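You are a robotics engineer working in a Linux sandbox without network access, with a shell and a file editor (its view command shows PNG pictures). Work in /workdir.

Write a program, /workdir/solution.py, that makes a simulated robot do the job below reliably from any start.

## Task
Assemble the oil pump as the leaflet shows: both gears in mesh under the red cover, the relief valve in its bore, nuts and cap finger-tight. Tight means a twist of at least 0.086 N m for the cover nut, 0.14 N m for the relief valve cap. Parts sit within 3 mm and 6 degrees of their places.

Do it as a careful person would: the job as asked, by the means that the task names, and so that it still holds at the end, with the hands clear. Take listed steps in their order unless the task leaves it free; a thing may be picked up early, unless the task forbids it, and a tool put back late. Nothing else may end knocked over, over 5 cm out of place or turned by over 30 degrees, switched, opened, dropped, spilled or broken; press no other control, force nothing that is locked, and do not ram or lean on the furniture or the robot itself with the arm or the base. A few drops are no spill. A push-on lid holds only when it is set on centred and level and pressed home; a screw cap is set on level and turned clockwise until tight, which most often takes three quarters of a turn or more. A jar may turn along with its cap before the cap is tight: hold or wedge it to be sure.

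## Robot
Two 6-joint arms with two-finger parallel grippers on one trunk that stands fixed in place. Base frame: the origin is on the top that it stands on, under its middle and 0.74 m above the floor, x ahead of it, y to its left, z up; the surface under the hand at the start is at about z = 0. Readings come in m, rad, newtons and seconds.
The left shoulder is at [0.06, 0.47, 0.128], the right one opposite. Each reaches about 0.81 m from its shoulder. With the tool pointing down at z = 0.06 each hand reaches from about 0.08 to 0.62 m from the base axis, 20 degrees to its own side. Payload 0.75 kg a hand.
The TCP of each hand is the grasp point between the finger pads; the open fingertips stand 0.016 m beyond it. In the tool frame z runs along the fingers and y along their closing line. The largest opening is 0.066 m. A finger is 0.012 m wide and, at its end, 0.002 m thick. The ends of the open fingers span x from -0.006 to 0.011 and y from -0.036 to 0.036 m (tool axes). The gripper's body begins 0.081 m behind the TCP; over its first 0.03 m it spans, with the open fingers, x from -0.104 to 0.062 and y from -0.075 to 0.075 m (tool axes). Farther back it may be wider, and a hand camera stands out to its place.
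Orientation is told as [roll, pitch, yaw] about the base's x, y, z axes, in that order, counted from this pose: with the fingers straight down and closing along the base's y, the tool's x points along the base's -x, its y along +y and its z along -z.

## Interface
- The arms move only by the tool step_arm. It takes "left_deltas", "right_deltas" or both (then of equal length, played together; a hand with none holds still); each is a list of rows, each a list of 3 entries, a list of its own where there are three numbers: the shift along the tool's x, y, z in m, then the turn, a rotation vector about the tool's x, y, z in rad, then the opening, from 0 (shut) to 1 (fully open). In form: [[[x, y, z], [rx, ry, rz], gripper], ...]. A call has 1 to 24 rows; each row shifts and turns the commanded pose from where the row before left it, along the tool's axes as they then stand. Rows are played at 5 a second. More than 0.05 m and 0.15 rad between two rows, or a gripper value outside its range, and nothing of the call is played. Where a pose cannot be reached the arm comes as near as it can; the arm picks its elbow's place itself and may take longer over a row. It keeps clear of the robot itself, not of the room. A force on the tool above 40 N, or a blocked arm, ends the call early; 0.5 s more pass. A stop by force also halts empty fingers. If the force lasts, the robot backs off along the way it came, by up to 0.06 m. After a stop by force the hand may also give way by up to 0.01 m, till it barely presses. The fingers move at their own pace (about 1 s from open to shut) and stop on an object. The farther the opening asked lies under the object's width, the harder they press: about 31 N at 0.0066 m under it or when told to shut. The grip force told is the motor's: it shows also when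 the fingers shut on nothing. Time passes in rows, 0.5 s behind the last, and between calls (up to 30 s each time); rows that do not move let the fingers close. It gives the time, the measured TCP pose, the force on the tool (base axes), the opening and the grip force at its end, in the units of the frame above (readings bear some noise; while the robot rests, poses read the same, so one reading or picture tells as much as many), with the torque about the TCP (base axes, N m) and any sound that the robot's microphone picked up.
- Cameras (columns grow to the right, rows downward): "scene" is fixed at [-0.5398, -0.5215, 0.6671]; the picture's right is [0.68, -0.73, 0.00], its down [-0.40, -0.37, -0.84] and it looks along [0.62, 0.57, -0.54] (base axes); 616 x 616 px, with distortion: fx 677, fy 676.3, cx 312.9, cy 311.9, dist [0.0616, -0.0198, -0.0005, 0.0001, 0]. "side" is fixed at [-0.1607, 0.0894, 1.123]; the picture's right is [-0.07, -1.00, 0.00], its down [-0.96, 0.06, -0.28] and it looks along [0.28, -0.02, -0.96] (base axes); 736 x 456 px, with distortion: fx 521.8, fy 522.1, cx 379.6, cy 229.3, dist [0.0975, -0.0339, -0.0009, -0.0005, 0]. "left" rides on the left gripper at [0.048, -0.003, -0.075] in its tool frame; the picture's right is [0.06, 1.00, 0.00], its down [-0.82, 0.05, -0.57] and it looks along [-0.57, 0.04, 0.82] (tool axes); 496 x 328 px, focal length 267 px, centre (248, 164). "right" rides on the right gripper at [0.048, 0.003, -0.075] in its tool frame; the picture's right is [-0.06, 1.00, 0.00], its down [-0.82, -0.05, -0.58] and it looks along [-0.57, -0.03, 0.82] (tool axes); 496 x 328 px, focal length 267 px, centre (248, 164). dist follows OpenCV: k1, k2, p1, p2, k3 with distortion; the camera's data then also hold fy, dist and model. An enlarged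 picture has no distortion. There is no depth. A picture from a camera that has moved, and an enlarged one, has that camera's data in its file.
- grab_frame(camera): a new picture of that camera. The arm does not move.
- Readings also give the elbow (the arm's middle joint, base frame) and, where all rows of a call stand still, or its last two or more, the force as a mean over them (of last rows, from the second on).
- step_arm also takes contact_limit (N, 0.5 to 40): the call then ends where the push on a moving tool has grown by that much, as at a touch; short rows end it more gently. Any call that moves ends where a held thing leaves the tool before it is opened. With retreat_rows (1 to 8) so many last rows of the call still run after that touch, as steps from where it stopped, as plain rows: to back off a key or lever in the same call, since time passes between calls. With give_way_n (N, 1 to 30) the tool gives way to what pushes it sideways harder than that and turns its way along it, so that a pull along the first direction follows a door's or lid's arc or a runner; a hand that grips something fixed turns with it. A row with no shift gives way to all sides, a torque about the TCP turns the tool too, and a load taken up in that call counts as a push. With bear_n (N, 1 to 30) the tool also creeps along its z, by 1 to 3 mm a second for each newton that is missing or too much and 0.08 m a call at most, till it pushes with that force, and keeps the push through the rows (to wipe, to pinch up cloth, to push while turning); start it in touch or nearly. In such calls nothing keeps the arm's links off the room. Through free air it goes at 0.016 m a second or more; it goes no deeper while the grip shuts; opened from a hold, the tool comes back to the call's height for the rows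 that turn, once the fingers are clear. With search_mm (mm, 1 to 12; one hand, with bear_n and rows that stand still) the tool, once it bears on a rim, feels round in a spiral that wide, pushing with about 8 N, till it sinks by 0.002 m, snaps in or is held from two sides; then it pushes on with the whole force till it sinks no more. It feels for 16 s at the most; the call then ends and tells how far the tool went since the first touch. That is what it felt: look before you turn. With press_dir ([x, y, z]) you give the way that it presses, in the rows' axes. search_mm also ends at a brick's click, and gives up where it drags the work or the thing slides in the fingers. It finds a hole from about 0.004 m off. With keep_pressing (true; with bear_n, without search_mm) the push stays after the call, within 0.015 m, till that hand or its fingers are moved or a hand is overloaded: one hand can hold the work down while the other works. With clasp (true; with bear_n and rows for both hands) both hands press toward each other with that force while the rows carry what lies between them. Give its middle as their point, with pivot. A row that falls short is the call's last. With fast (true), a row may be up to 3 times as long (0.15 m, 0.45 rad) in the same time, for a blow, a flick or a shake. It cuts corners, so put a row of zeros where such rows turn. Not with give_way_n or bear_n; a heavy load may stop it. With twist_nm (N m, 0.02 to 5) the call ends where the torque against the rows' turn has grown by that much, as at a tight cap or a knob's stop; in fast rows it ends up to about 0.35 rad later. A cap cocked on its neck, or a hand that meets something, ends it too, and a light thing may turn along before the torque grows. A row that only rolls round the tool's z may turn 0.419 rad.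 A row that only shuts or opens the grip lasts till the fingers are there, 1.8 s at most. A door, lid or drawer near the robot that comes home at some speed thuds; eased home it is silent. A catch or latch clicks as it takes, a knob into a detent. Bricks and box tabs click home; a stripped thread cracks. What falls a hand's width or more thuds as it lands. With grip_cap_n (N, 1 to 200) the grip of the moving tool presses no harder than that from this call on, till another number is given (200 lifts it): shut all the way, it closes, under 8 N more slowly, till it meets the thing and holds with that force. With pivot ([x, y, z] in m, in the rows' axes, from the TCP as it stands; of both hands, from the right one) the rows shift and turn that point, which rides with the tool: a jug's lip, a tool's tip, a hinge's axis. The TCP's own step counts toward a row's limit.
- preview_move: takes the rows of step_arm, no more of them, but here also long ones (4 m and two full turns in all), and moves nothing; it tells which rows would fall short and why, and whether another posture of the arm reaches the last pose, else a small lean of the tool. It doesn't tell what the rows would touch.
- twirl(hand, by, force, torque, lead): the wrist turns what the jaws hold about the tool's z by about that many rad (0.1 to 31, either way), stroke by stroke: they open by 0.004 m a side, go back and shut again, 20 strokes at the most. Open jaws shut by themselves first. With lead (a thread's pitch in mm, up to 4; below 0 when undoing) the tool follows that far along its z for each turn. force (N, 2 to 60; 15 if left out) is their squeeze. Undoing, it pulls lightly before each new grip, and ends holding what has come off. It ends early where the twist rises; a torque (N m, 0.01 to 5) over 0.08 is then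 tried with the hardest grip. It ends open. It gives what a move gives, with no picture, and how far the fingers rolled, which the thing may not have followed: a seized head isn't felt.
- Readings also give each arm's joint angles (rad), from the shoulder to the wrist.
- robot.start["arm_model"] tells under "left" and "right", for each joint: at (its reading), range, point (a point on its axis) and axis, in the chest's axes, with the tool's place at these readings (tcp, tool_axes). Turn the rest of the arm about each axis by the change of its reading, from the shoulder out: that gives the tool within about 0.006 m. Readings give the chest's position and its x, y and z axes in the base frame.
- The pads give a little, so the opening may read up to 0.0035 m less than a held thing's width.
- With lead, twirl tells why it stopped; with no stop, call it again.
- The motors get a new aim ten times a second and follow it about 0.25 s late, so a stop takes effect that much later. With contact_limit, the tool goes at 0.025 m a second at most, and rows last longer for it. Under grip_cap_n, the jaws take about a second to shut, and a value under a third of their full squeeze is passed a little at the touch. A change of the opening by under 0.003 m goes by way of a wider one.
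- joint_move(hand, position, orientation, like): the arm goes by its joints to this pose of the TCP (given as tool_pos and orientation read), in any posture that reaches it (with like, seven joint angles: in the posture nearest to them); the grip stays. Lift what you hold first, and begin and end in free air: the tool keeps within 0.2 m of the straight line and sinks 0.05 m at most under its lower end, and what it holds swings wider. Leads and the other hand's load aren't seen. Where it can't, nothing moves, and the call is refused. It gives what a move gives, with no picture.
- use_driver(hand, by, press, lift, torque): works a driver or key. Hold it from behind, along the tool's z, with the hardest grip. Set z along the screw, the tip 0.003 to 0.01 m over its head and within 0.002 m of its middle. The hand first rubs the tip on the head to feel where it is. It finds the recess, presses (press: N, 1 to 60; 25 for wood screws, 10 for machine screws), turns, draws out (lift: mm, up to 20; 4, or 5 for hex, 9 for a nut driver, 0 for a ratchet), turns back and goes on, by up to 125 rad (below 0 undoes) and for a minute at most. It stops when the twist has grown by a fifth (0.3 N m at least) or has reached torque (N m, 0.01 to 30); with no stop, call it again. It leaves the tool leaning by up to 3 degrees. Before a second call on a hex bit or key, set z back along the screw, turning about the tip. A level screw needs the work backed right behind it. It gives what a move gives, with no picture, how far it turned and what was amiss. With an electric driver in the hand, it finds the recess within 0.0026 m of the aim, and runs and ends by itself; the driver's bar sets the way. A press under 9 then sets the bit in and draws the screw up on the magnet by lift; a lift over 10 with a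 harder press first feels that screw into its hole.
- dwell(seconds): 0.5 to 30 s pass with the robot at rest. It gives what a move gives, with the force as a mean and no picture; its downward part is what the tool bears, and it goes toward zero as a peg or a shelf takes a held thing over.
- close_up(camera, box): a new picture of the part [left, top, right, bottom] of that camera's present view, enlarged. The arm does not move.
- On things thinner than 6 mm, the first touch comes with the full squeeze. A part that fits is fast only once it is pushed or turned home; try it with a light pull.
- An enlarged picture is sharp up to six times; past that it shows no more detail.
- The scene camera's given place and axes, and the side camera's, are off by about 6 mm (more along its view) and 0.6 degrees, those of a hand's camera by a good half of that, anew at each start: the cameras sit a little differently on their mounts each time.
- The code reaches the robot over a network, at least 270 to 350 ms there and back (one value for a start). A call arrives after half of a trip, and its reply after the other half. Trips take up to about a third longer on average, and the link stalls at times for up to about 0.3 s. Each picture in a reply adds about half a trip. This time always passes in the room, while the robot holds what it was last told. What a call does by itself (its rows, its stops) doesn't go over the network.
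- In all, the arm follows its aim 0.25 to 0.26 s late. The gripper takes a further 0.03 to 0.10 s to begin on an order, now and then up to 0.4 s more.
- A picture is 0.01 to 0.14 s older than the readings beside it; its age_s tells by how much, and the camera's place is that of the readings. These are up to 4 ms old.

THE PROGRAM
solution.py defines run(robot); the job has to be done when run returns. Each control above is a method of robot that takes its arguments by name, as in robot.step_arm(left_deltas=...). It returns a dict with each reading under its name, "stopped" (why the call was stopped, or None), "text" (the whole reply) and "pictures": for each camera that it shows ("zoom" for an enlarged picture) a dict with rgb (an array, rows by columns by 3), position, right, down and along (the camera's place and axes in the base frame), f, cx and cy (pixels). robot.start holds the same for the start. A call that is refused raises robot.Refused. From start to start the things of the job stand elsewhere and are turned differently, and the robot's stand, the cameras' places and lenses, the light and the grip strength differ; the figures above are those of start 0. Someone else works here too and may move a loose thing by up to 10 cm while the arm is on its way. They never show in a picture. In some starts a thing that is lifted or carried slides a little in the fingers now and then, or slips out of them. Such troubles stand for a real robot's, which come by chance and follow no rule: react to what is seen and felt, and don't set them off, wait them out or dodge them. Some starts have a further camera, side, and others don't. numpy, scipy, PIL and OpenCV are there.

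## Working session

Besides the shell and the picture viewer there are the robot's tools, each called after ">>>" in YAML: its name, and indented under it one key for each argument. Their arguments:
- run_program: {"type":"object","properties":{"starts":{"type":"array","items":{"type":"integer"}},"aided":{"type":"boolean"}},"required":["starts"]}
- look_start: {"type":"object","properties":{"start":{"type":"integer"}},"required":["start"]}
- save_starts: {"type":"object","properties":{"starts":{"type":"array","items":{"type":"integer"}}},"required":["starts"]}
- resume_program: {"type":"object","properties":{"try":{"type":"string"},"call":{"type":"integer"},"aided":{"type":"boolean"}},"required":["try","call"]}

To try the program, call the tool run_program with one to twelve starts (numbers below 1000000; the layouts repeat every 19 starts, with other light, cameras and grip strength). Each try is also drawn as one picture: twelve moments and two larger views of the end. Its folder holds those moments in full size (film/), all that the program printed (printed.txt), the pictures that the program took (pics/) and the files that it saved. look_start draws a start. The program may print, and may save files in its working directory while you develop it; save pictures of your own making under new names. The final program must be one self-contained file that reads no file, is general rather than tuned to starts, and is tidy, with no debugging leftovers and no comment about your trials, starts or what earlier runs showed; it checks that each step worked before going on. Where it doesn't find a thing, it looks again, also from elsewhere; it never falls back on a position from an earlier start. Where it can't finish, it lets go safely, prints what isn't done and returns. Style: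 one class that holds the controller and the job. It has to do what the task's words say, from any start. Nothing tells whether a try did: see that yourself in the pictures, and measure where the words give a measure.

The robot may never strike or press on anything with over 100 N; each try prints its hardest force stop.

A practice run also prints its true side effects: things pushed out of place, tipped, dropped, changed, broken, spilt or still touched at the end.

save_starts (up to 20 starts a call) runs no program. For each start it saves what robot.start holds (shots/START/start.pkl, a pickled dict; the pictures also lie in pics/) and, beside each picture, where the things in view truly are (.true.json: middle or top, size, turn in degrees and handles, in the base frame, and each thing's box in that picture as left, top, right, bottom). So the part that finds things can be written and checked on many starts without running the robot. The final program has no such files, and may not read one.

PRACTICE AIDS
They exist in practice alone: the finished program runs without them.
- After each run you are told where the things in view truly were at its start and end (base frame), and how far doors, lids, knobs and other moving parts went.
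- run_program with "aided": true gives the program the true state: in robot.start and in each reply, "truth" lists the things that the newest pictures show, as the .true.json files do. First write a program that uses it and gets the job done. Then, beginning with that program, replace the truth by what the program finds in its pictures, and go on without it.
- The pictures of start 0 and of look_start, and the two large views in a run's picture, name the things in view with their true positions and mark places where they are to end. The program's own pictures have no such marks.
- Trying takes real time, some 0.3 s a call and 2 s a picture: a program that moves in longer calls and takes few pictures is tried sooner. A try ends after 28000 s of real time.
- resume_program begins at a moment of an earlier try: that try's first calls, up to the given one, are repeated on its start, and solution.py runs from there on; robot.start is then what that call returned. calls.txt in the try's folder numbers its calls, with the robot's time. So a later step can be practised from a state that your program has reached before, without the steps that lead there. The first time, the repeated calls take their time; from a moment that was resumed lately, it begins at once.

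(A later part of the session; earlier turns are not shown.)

View /workdir/tmp/m055_618936.png

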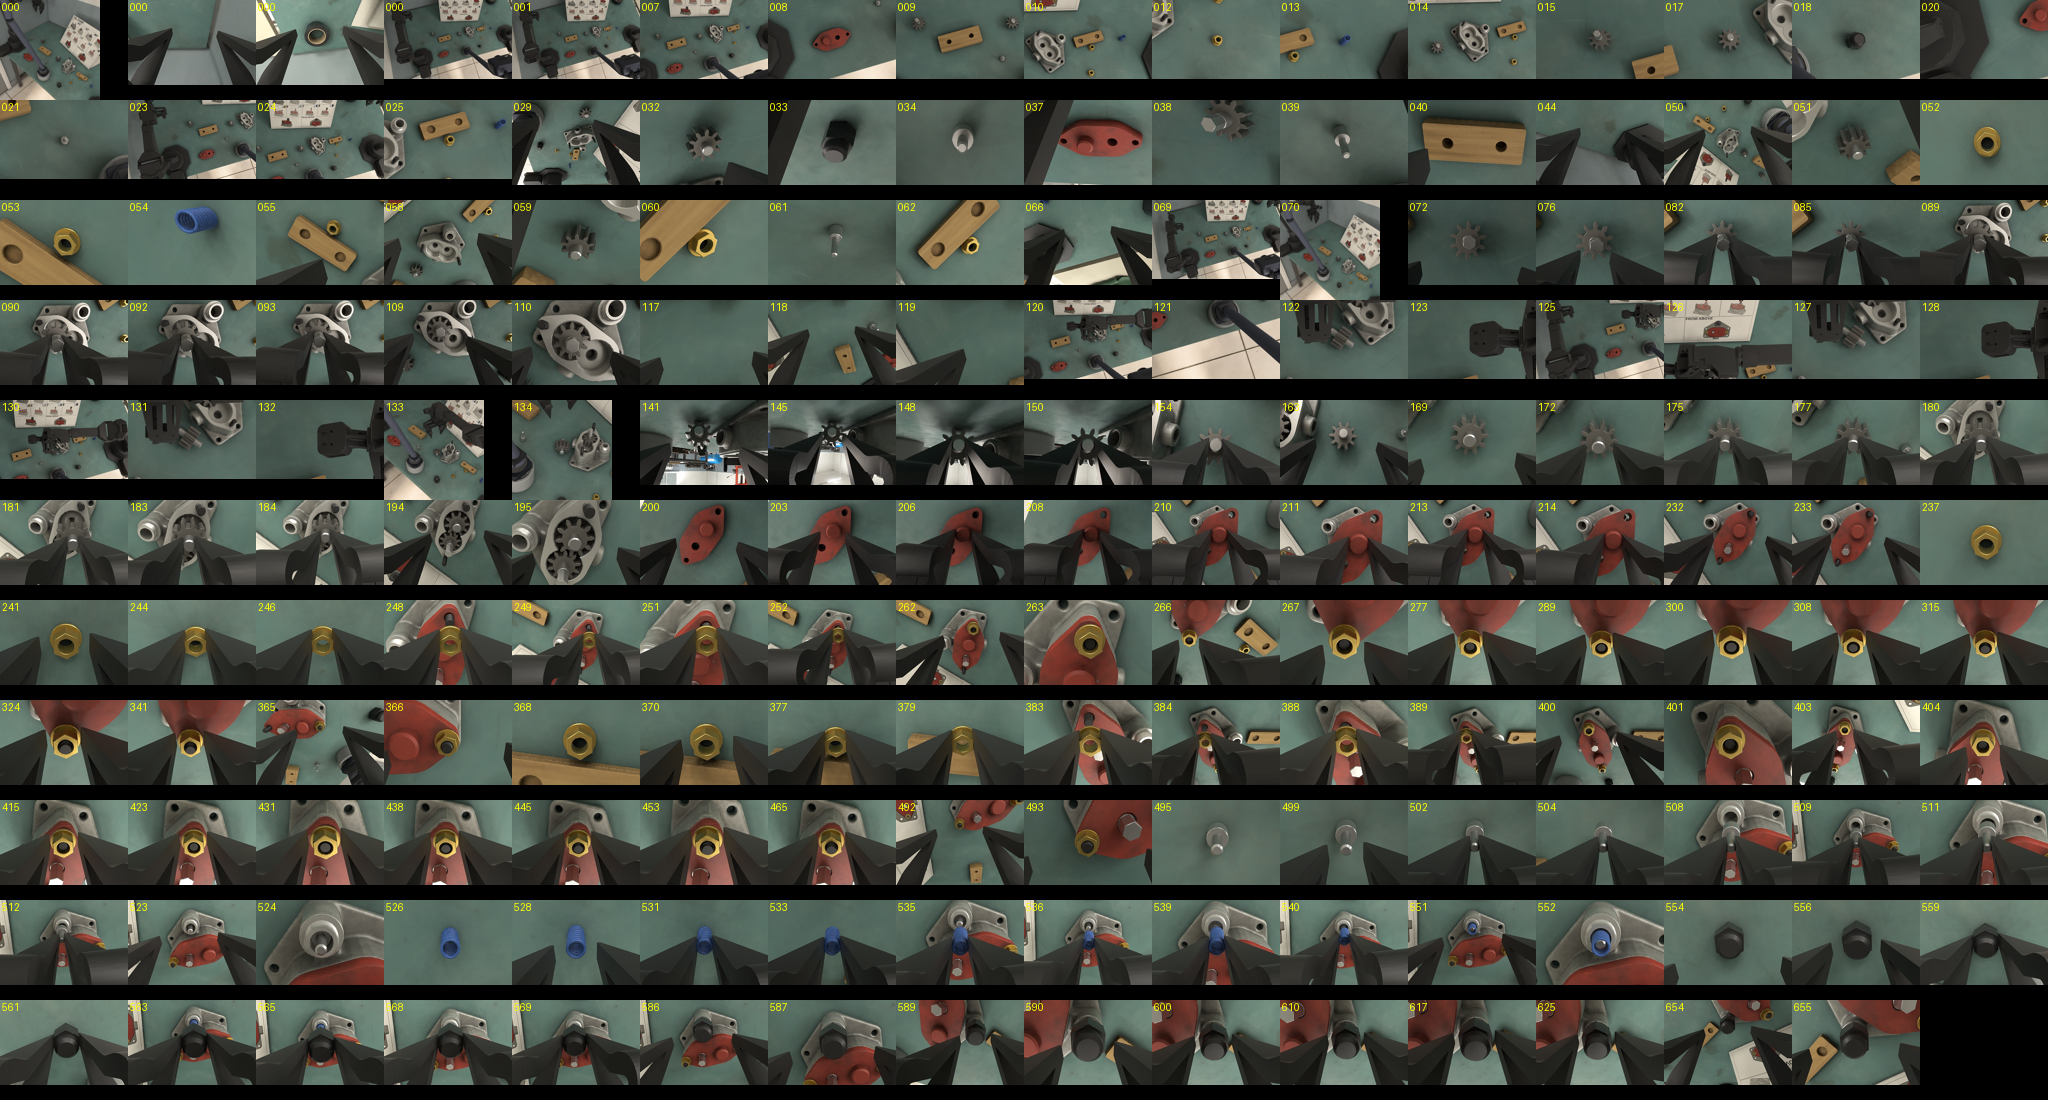

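View /workdir/tmp/m055_626848.png

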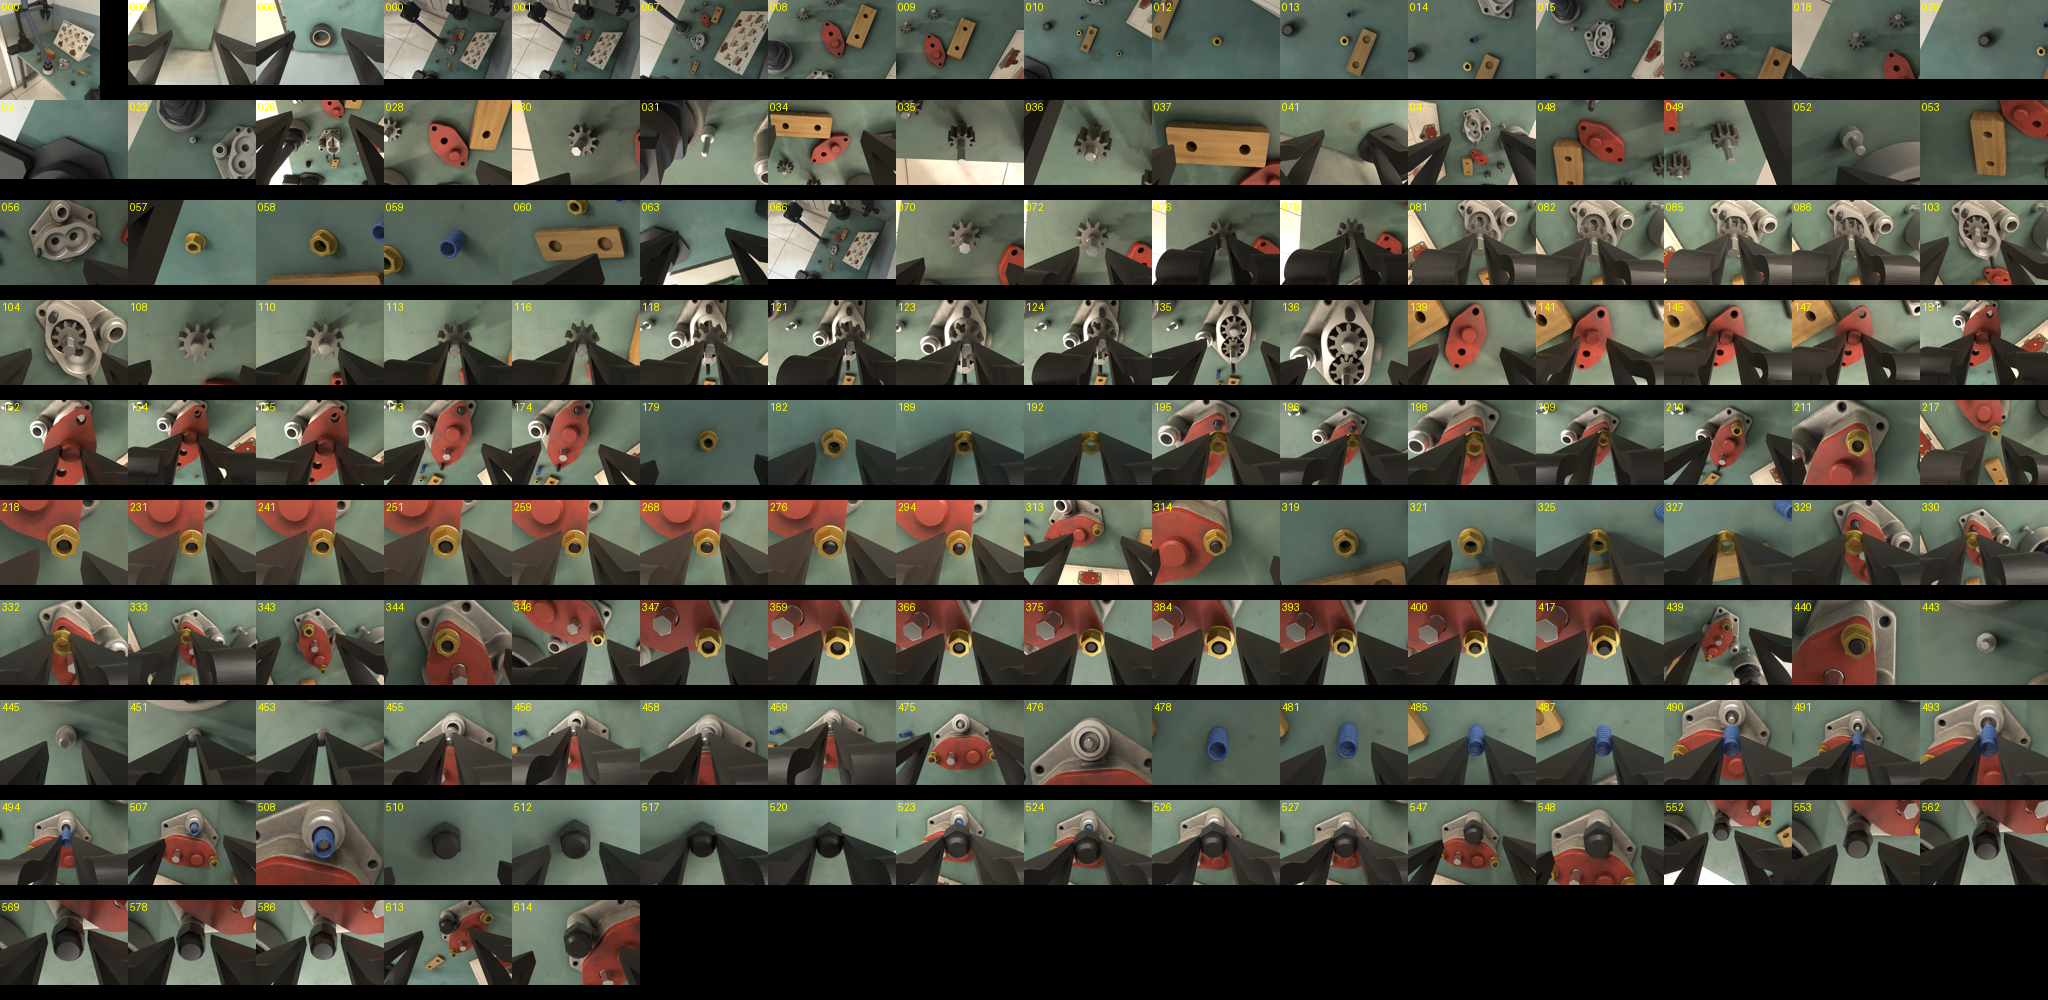

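View /workdir/tmp/m055_634773.png

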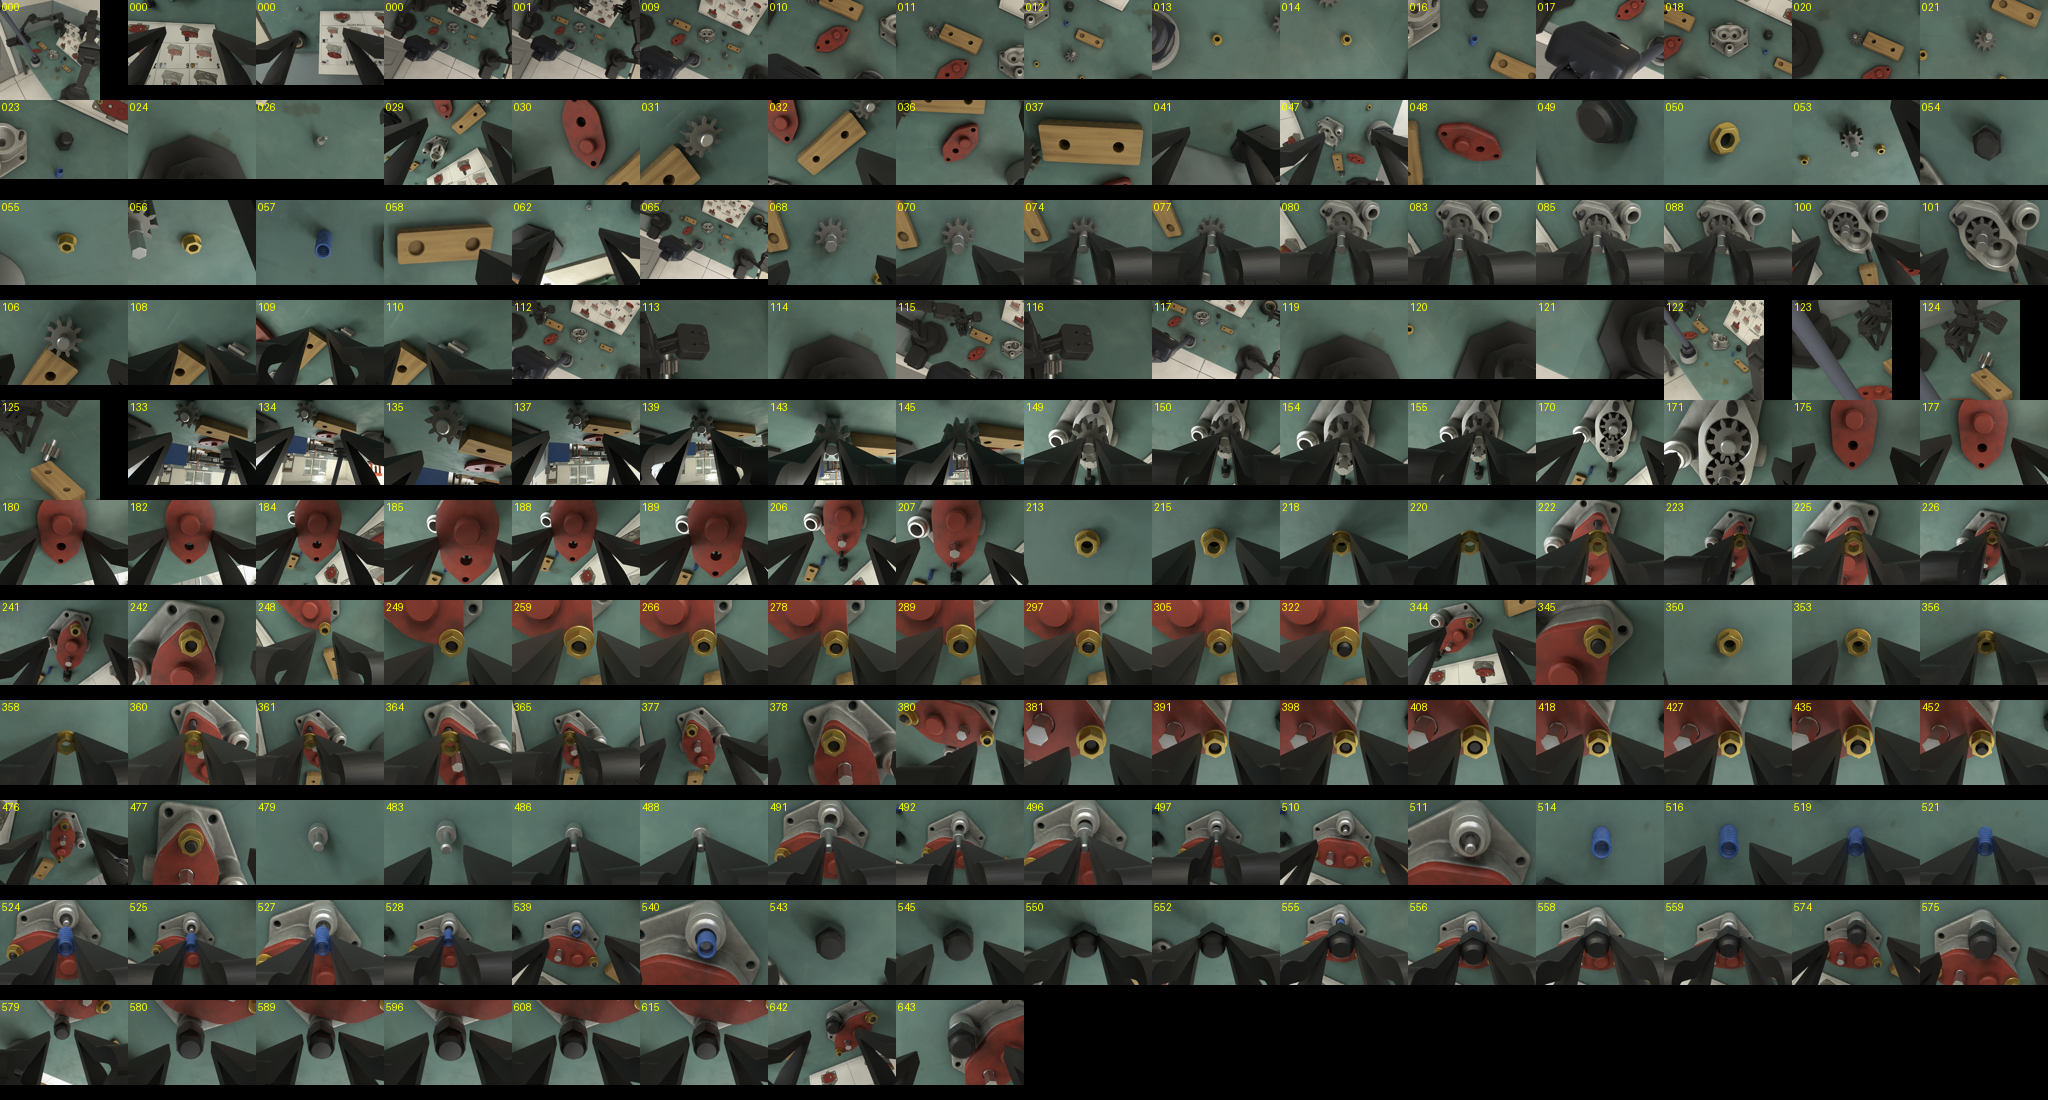

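View /workdir/tmp/m055_642680.png

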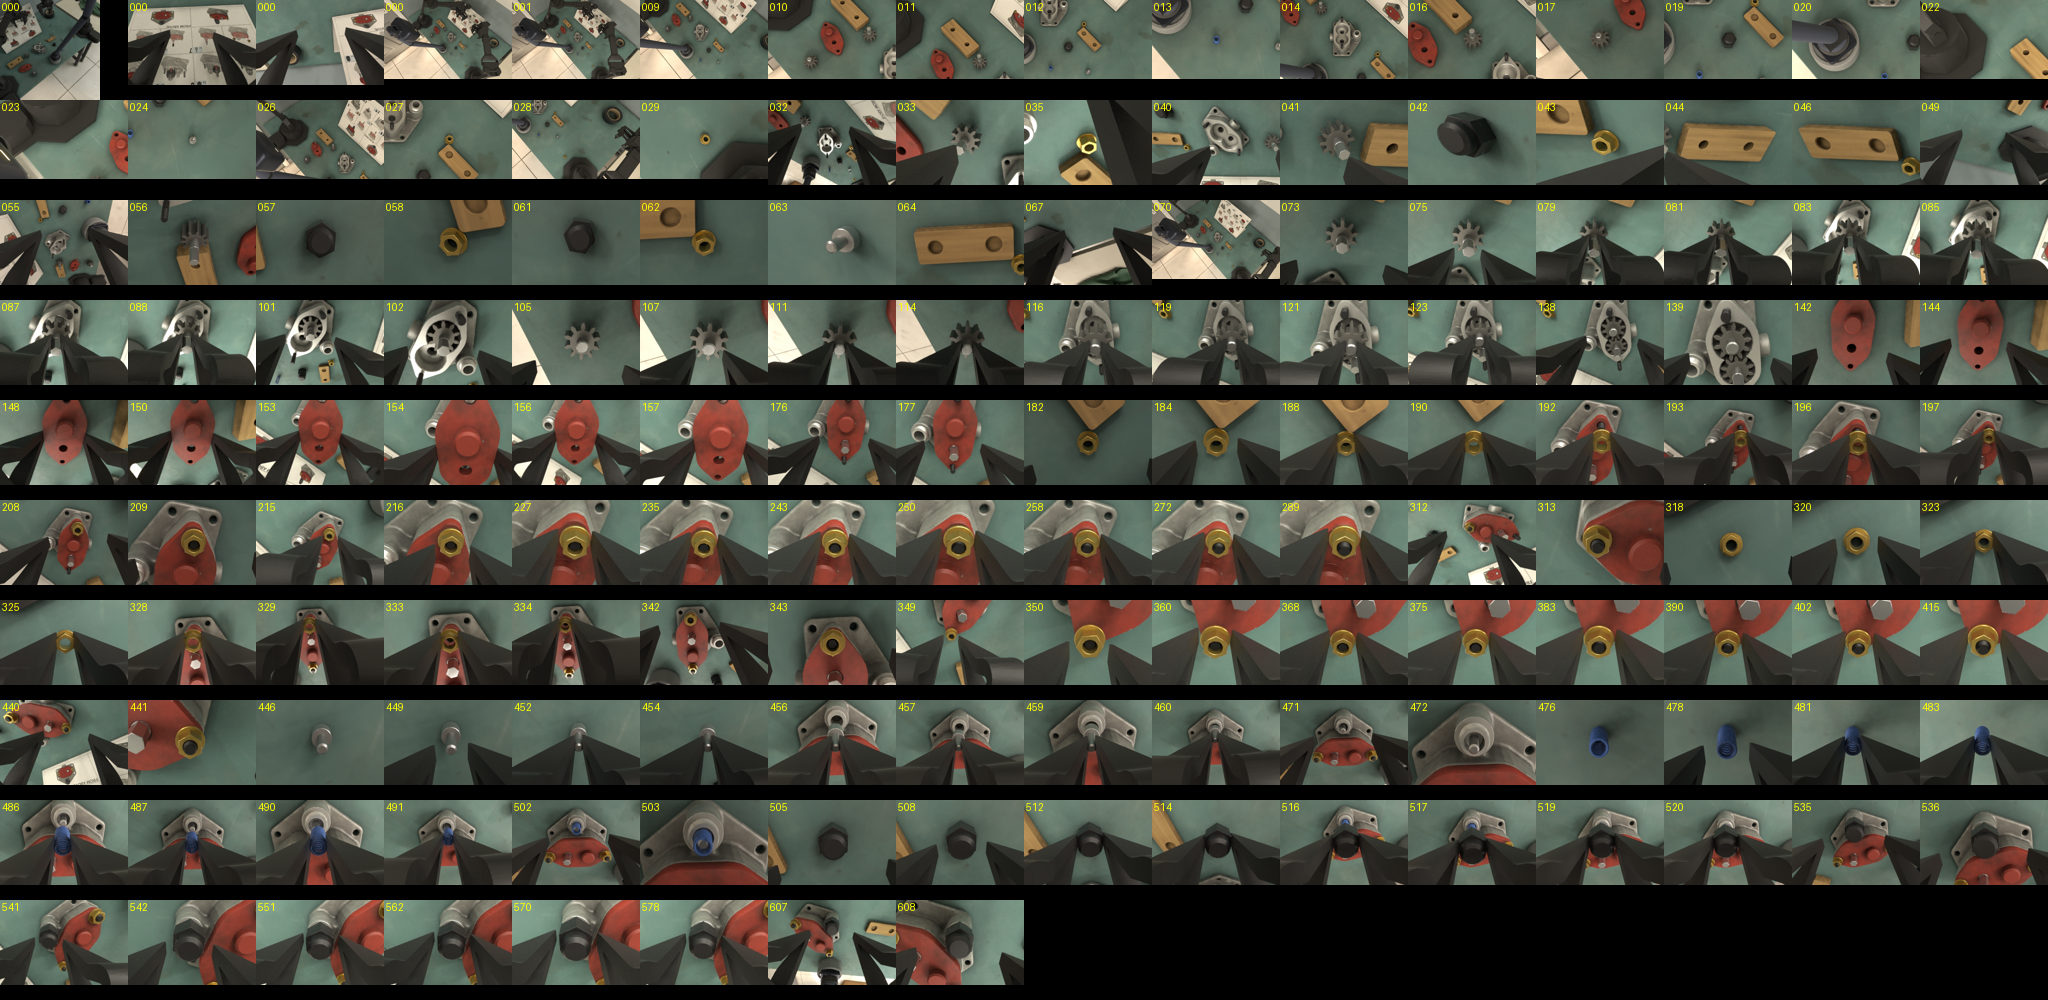

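View /workdir/tmp/m055_658514.png

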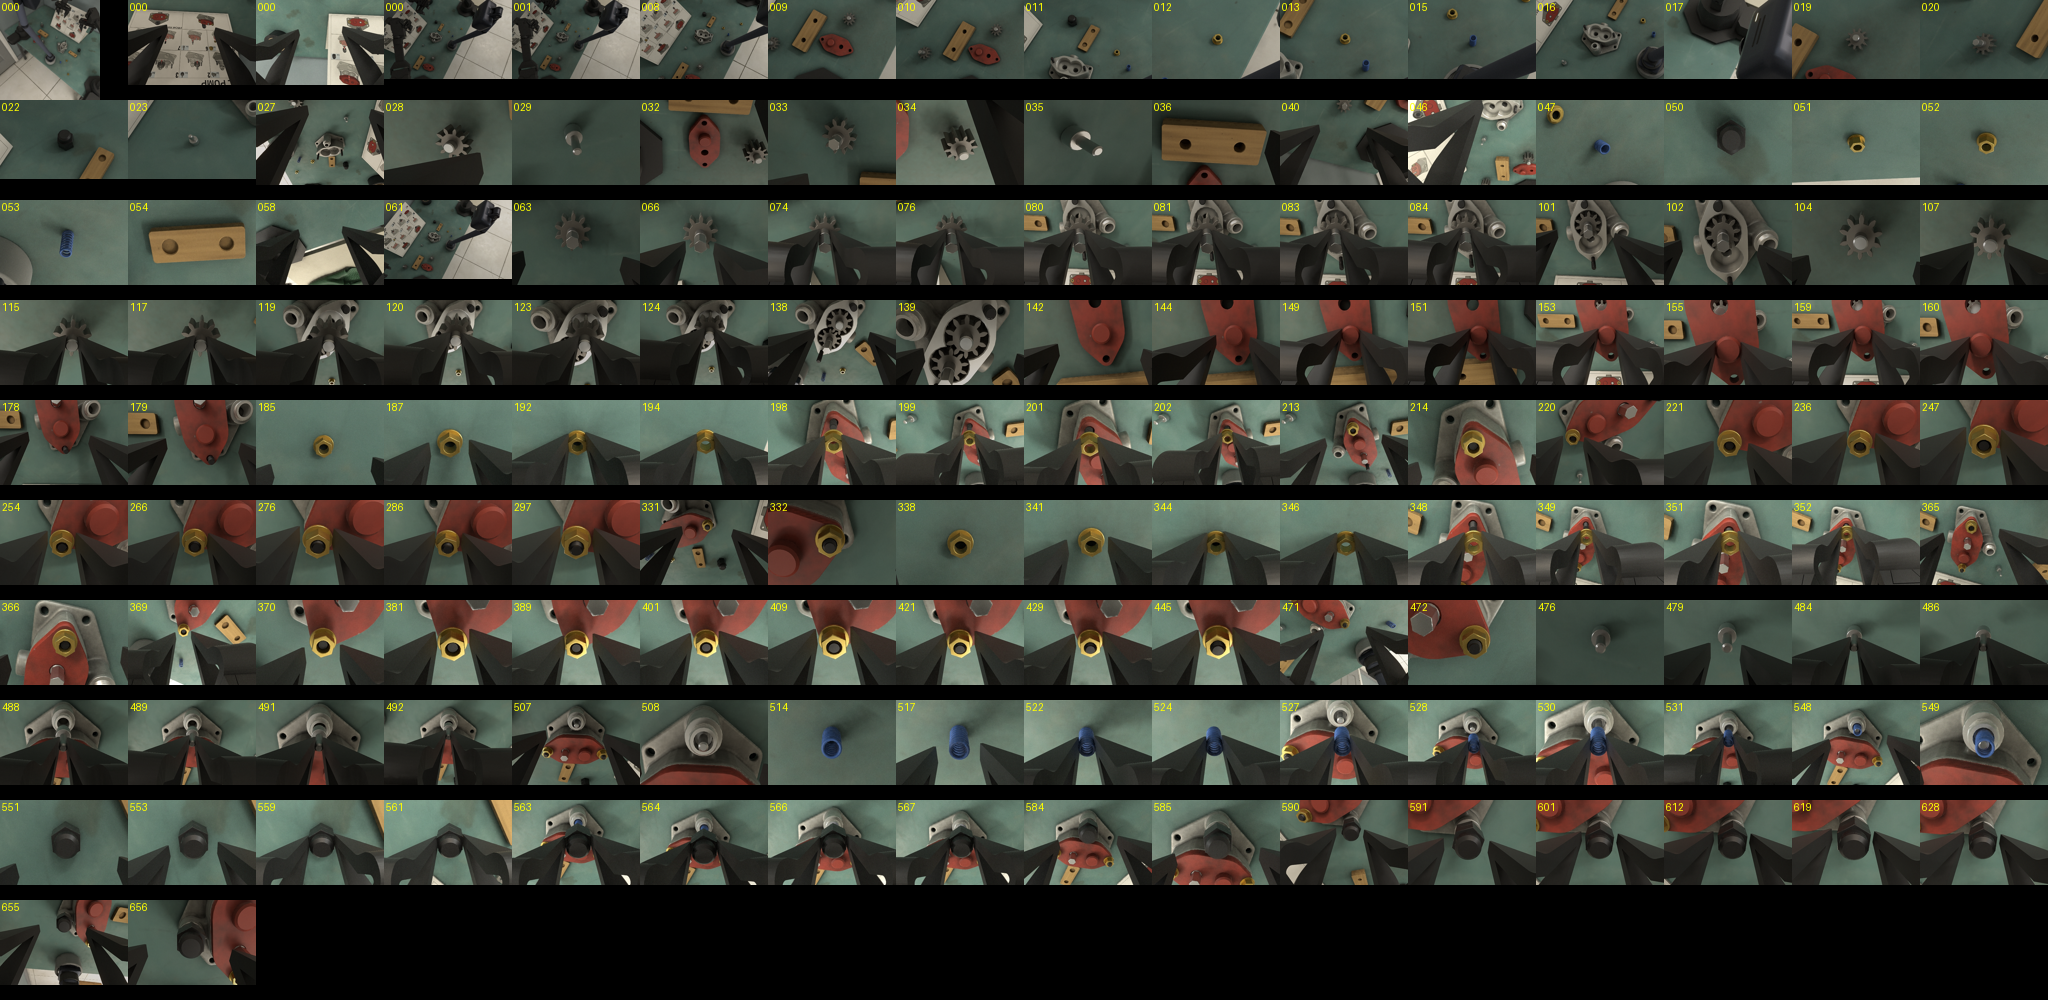

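View /workdir/tmp/m055_666439.png

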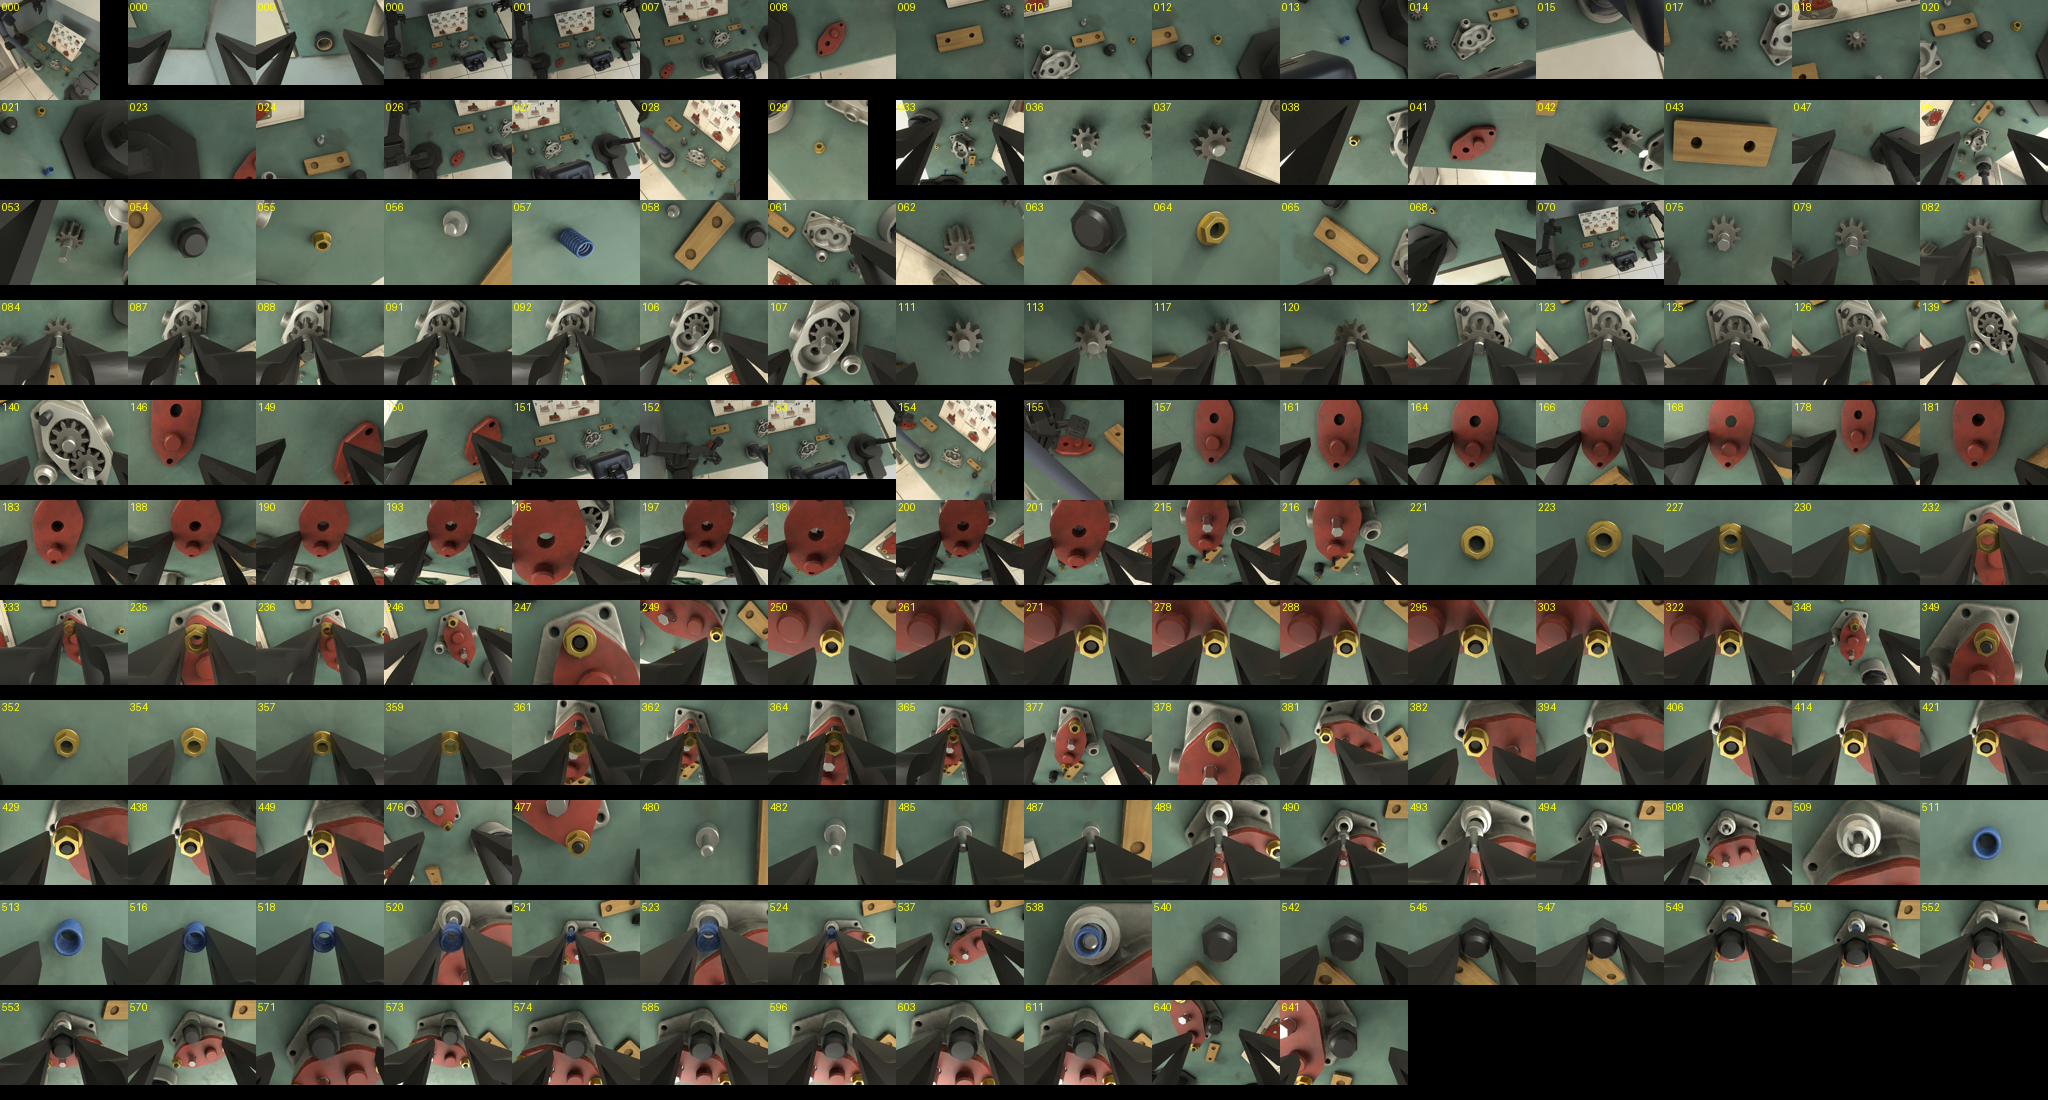

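View /workdir/tmp/m055_674364.png

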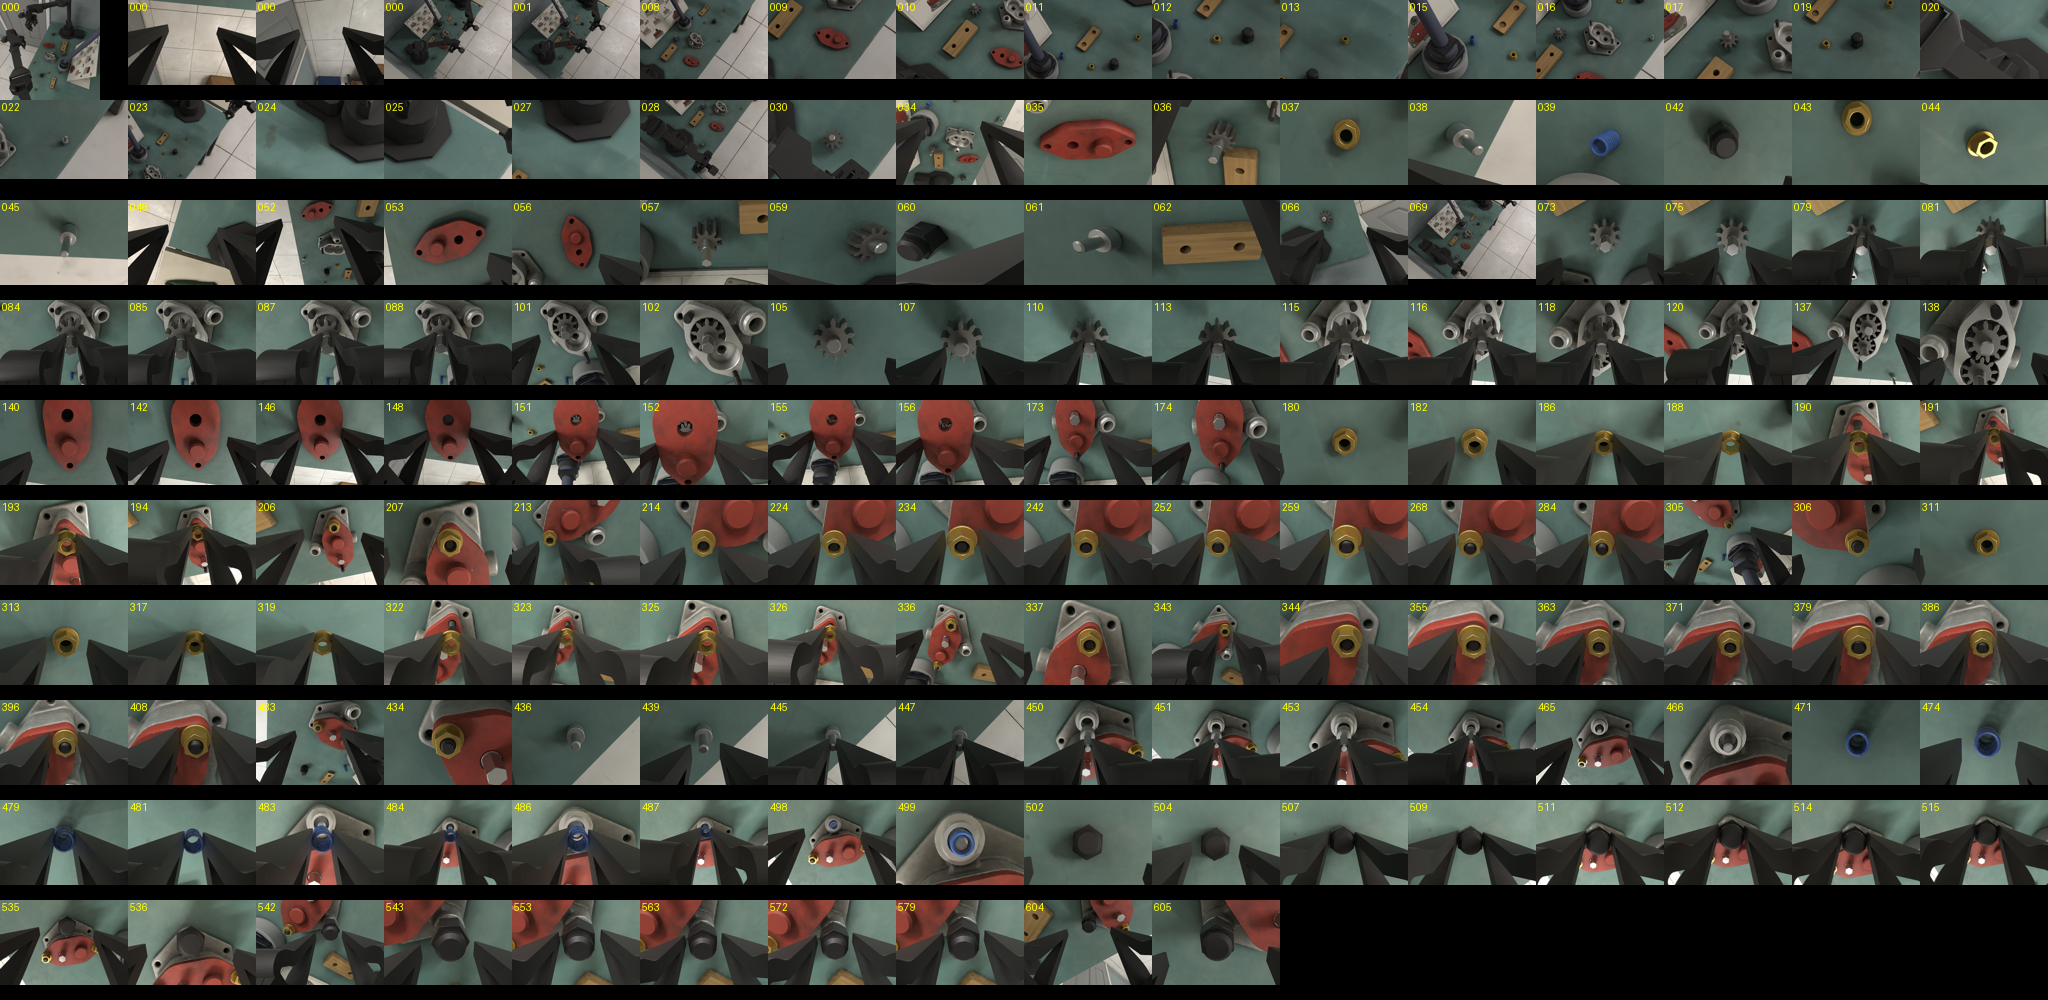

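View /workdir/tmp/m055_682284.png

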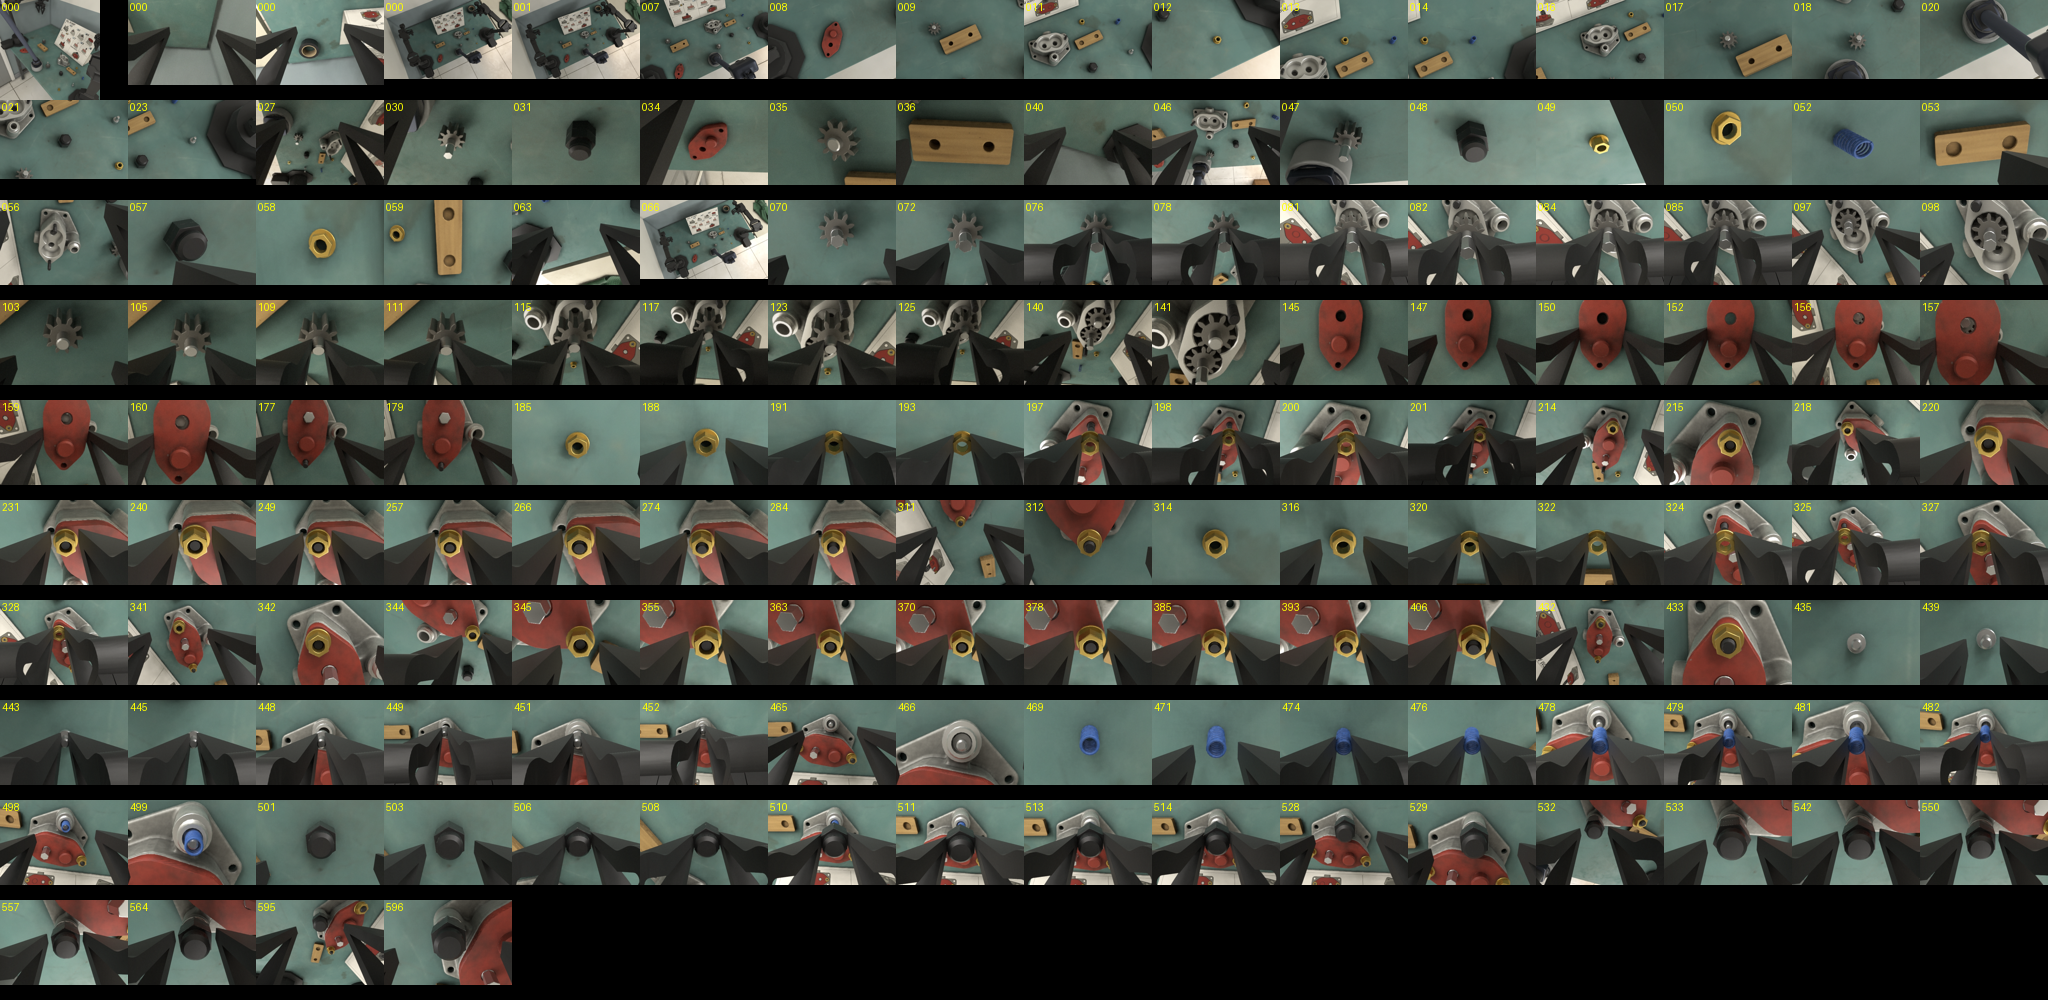

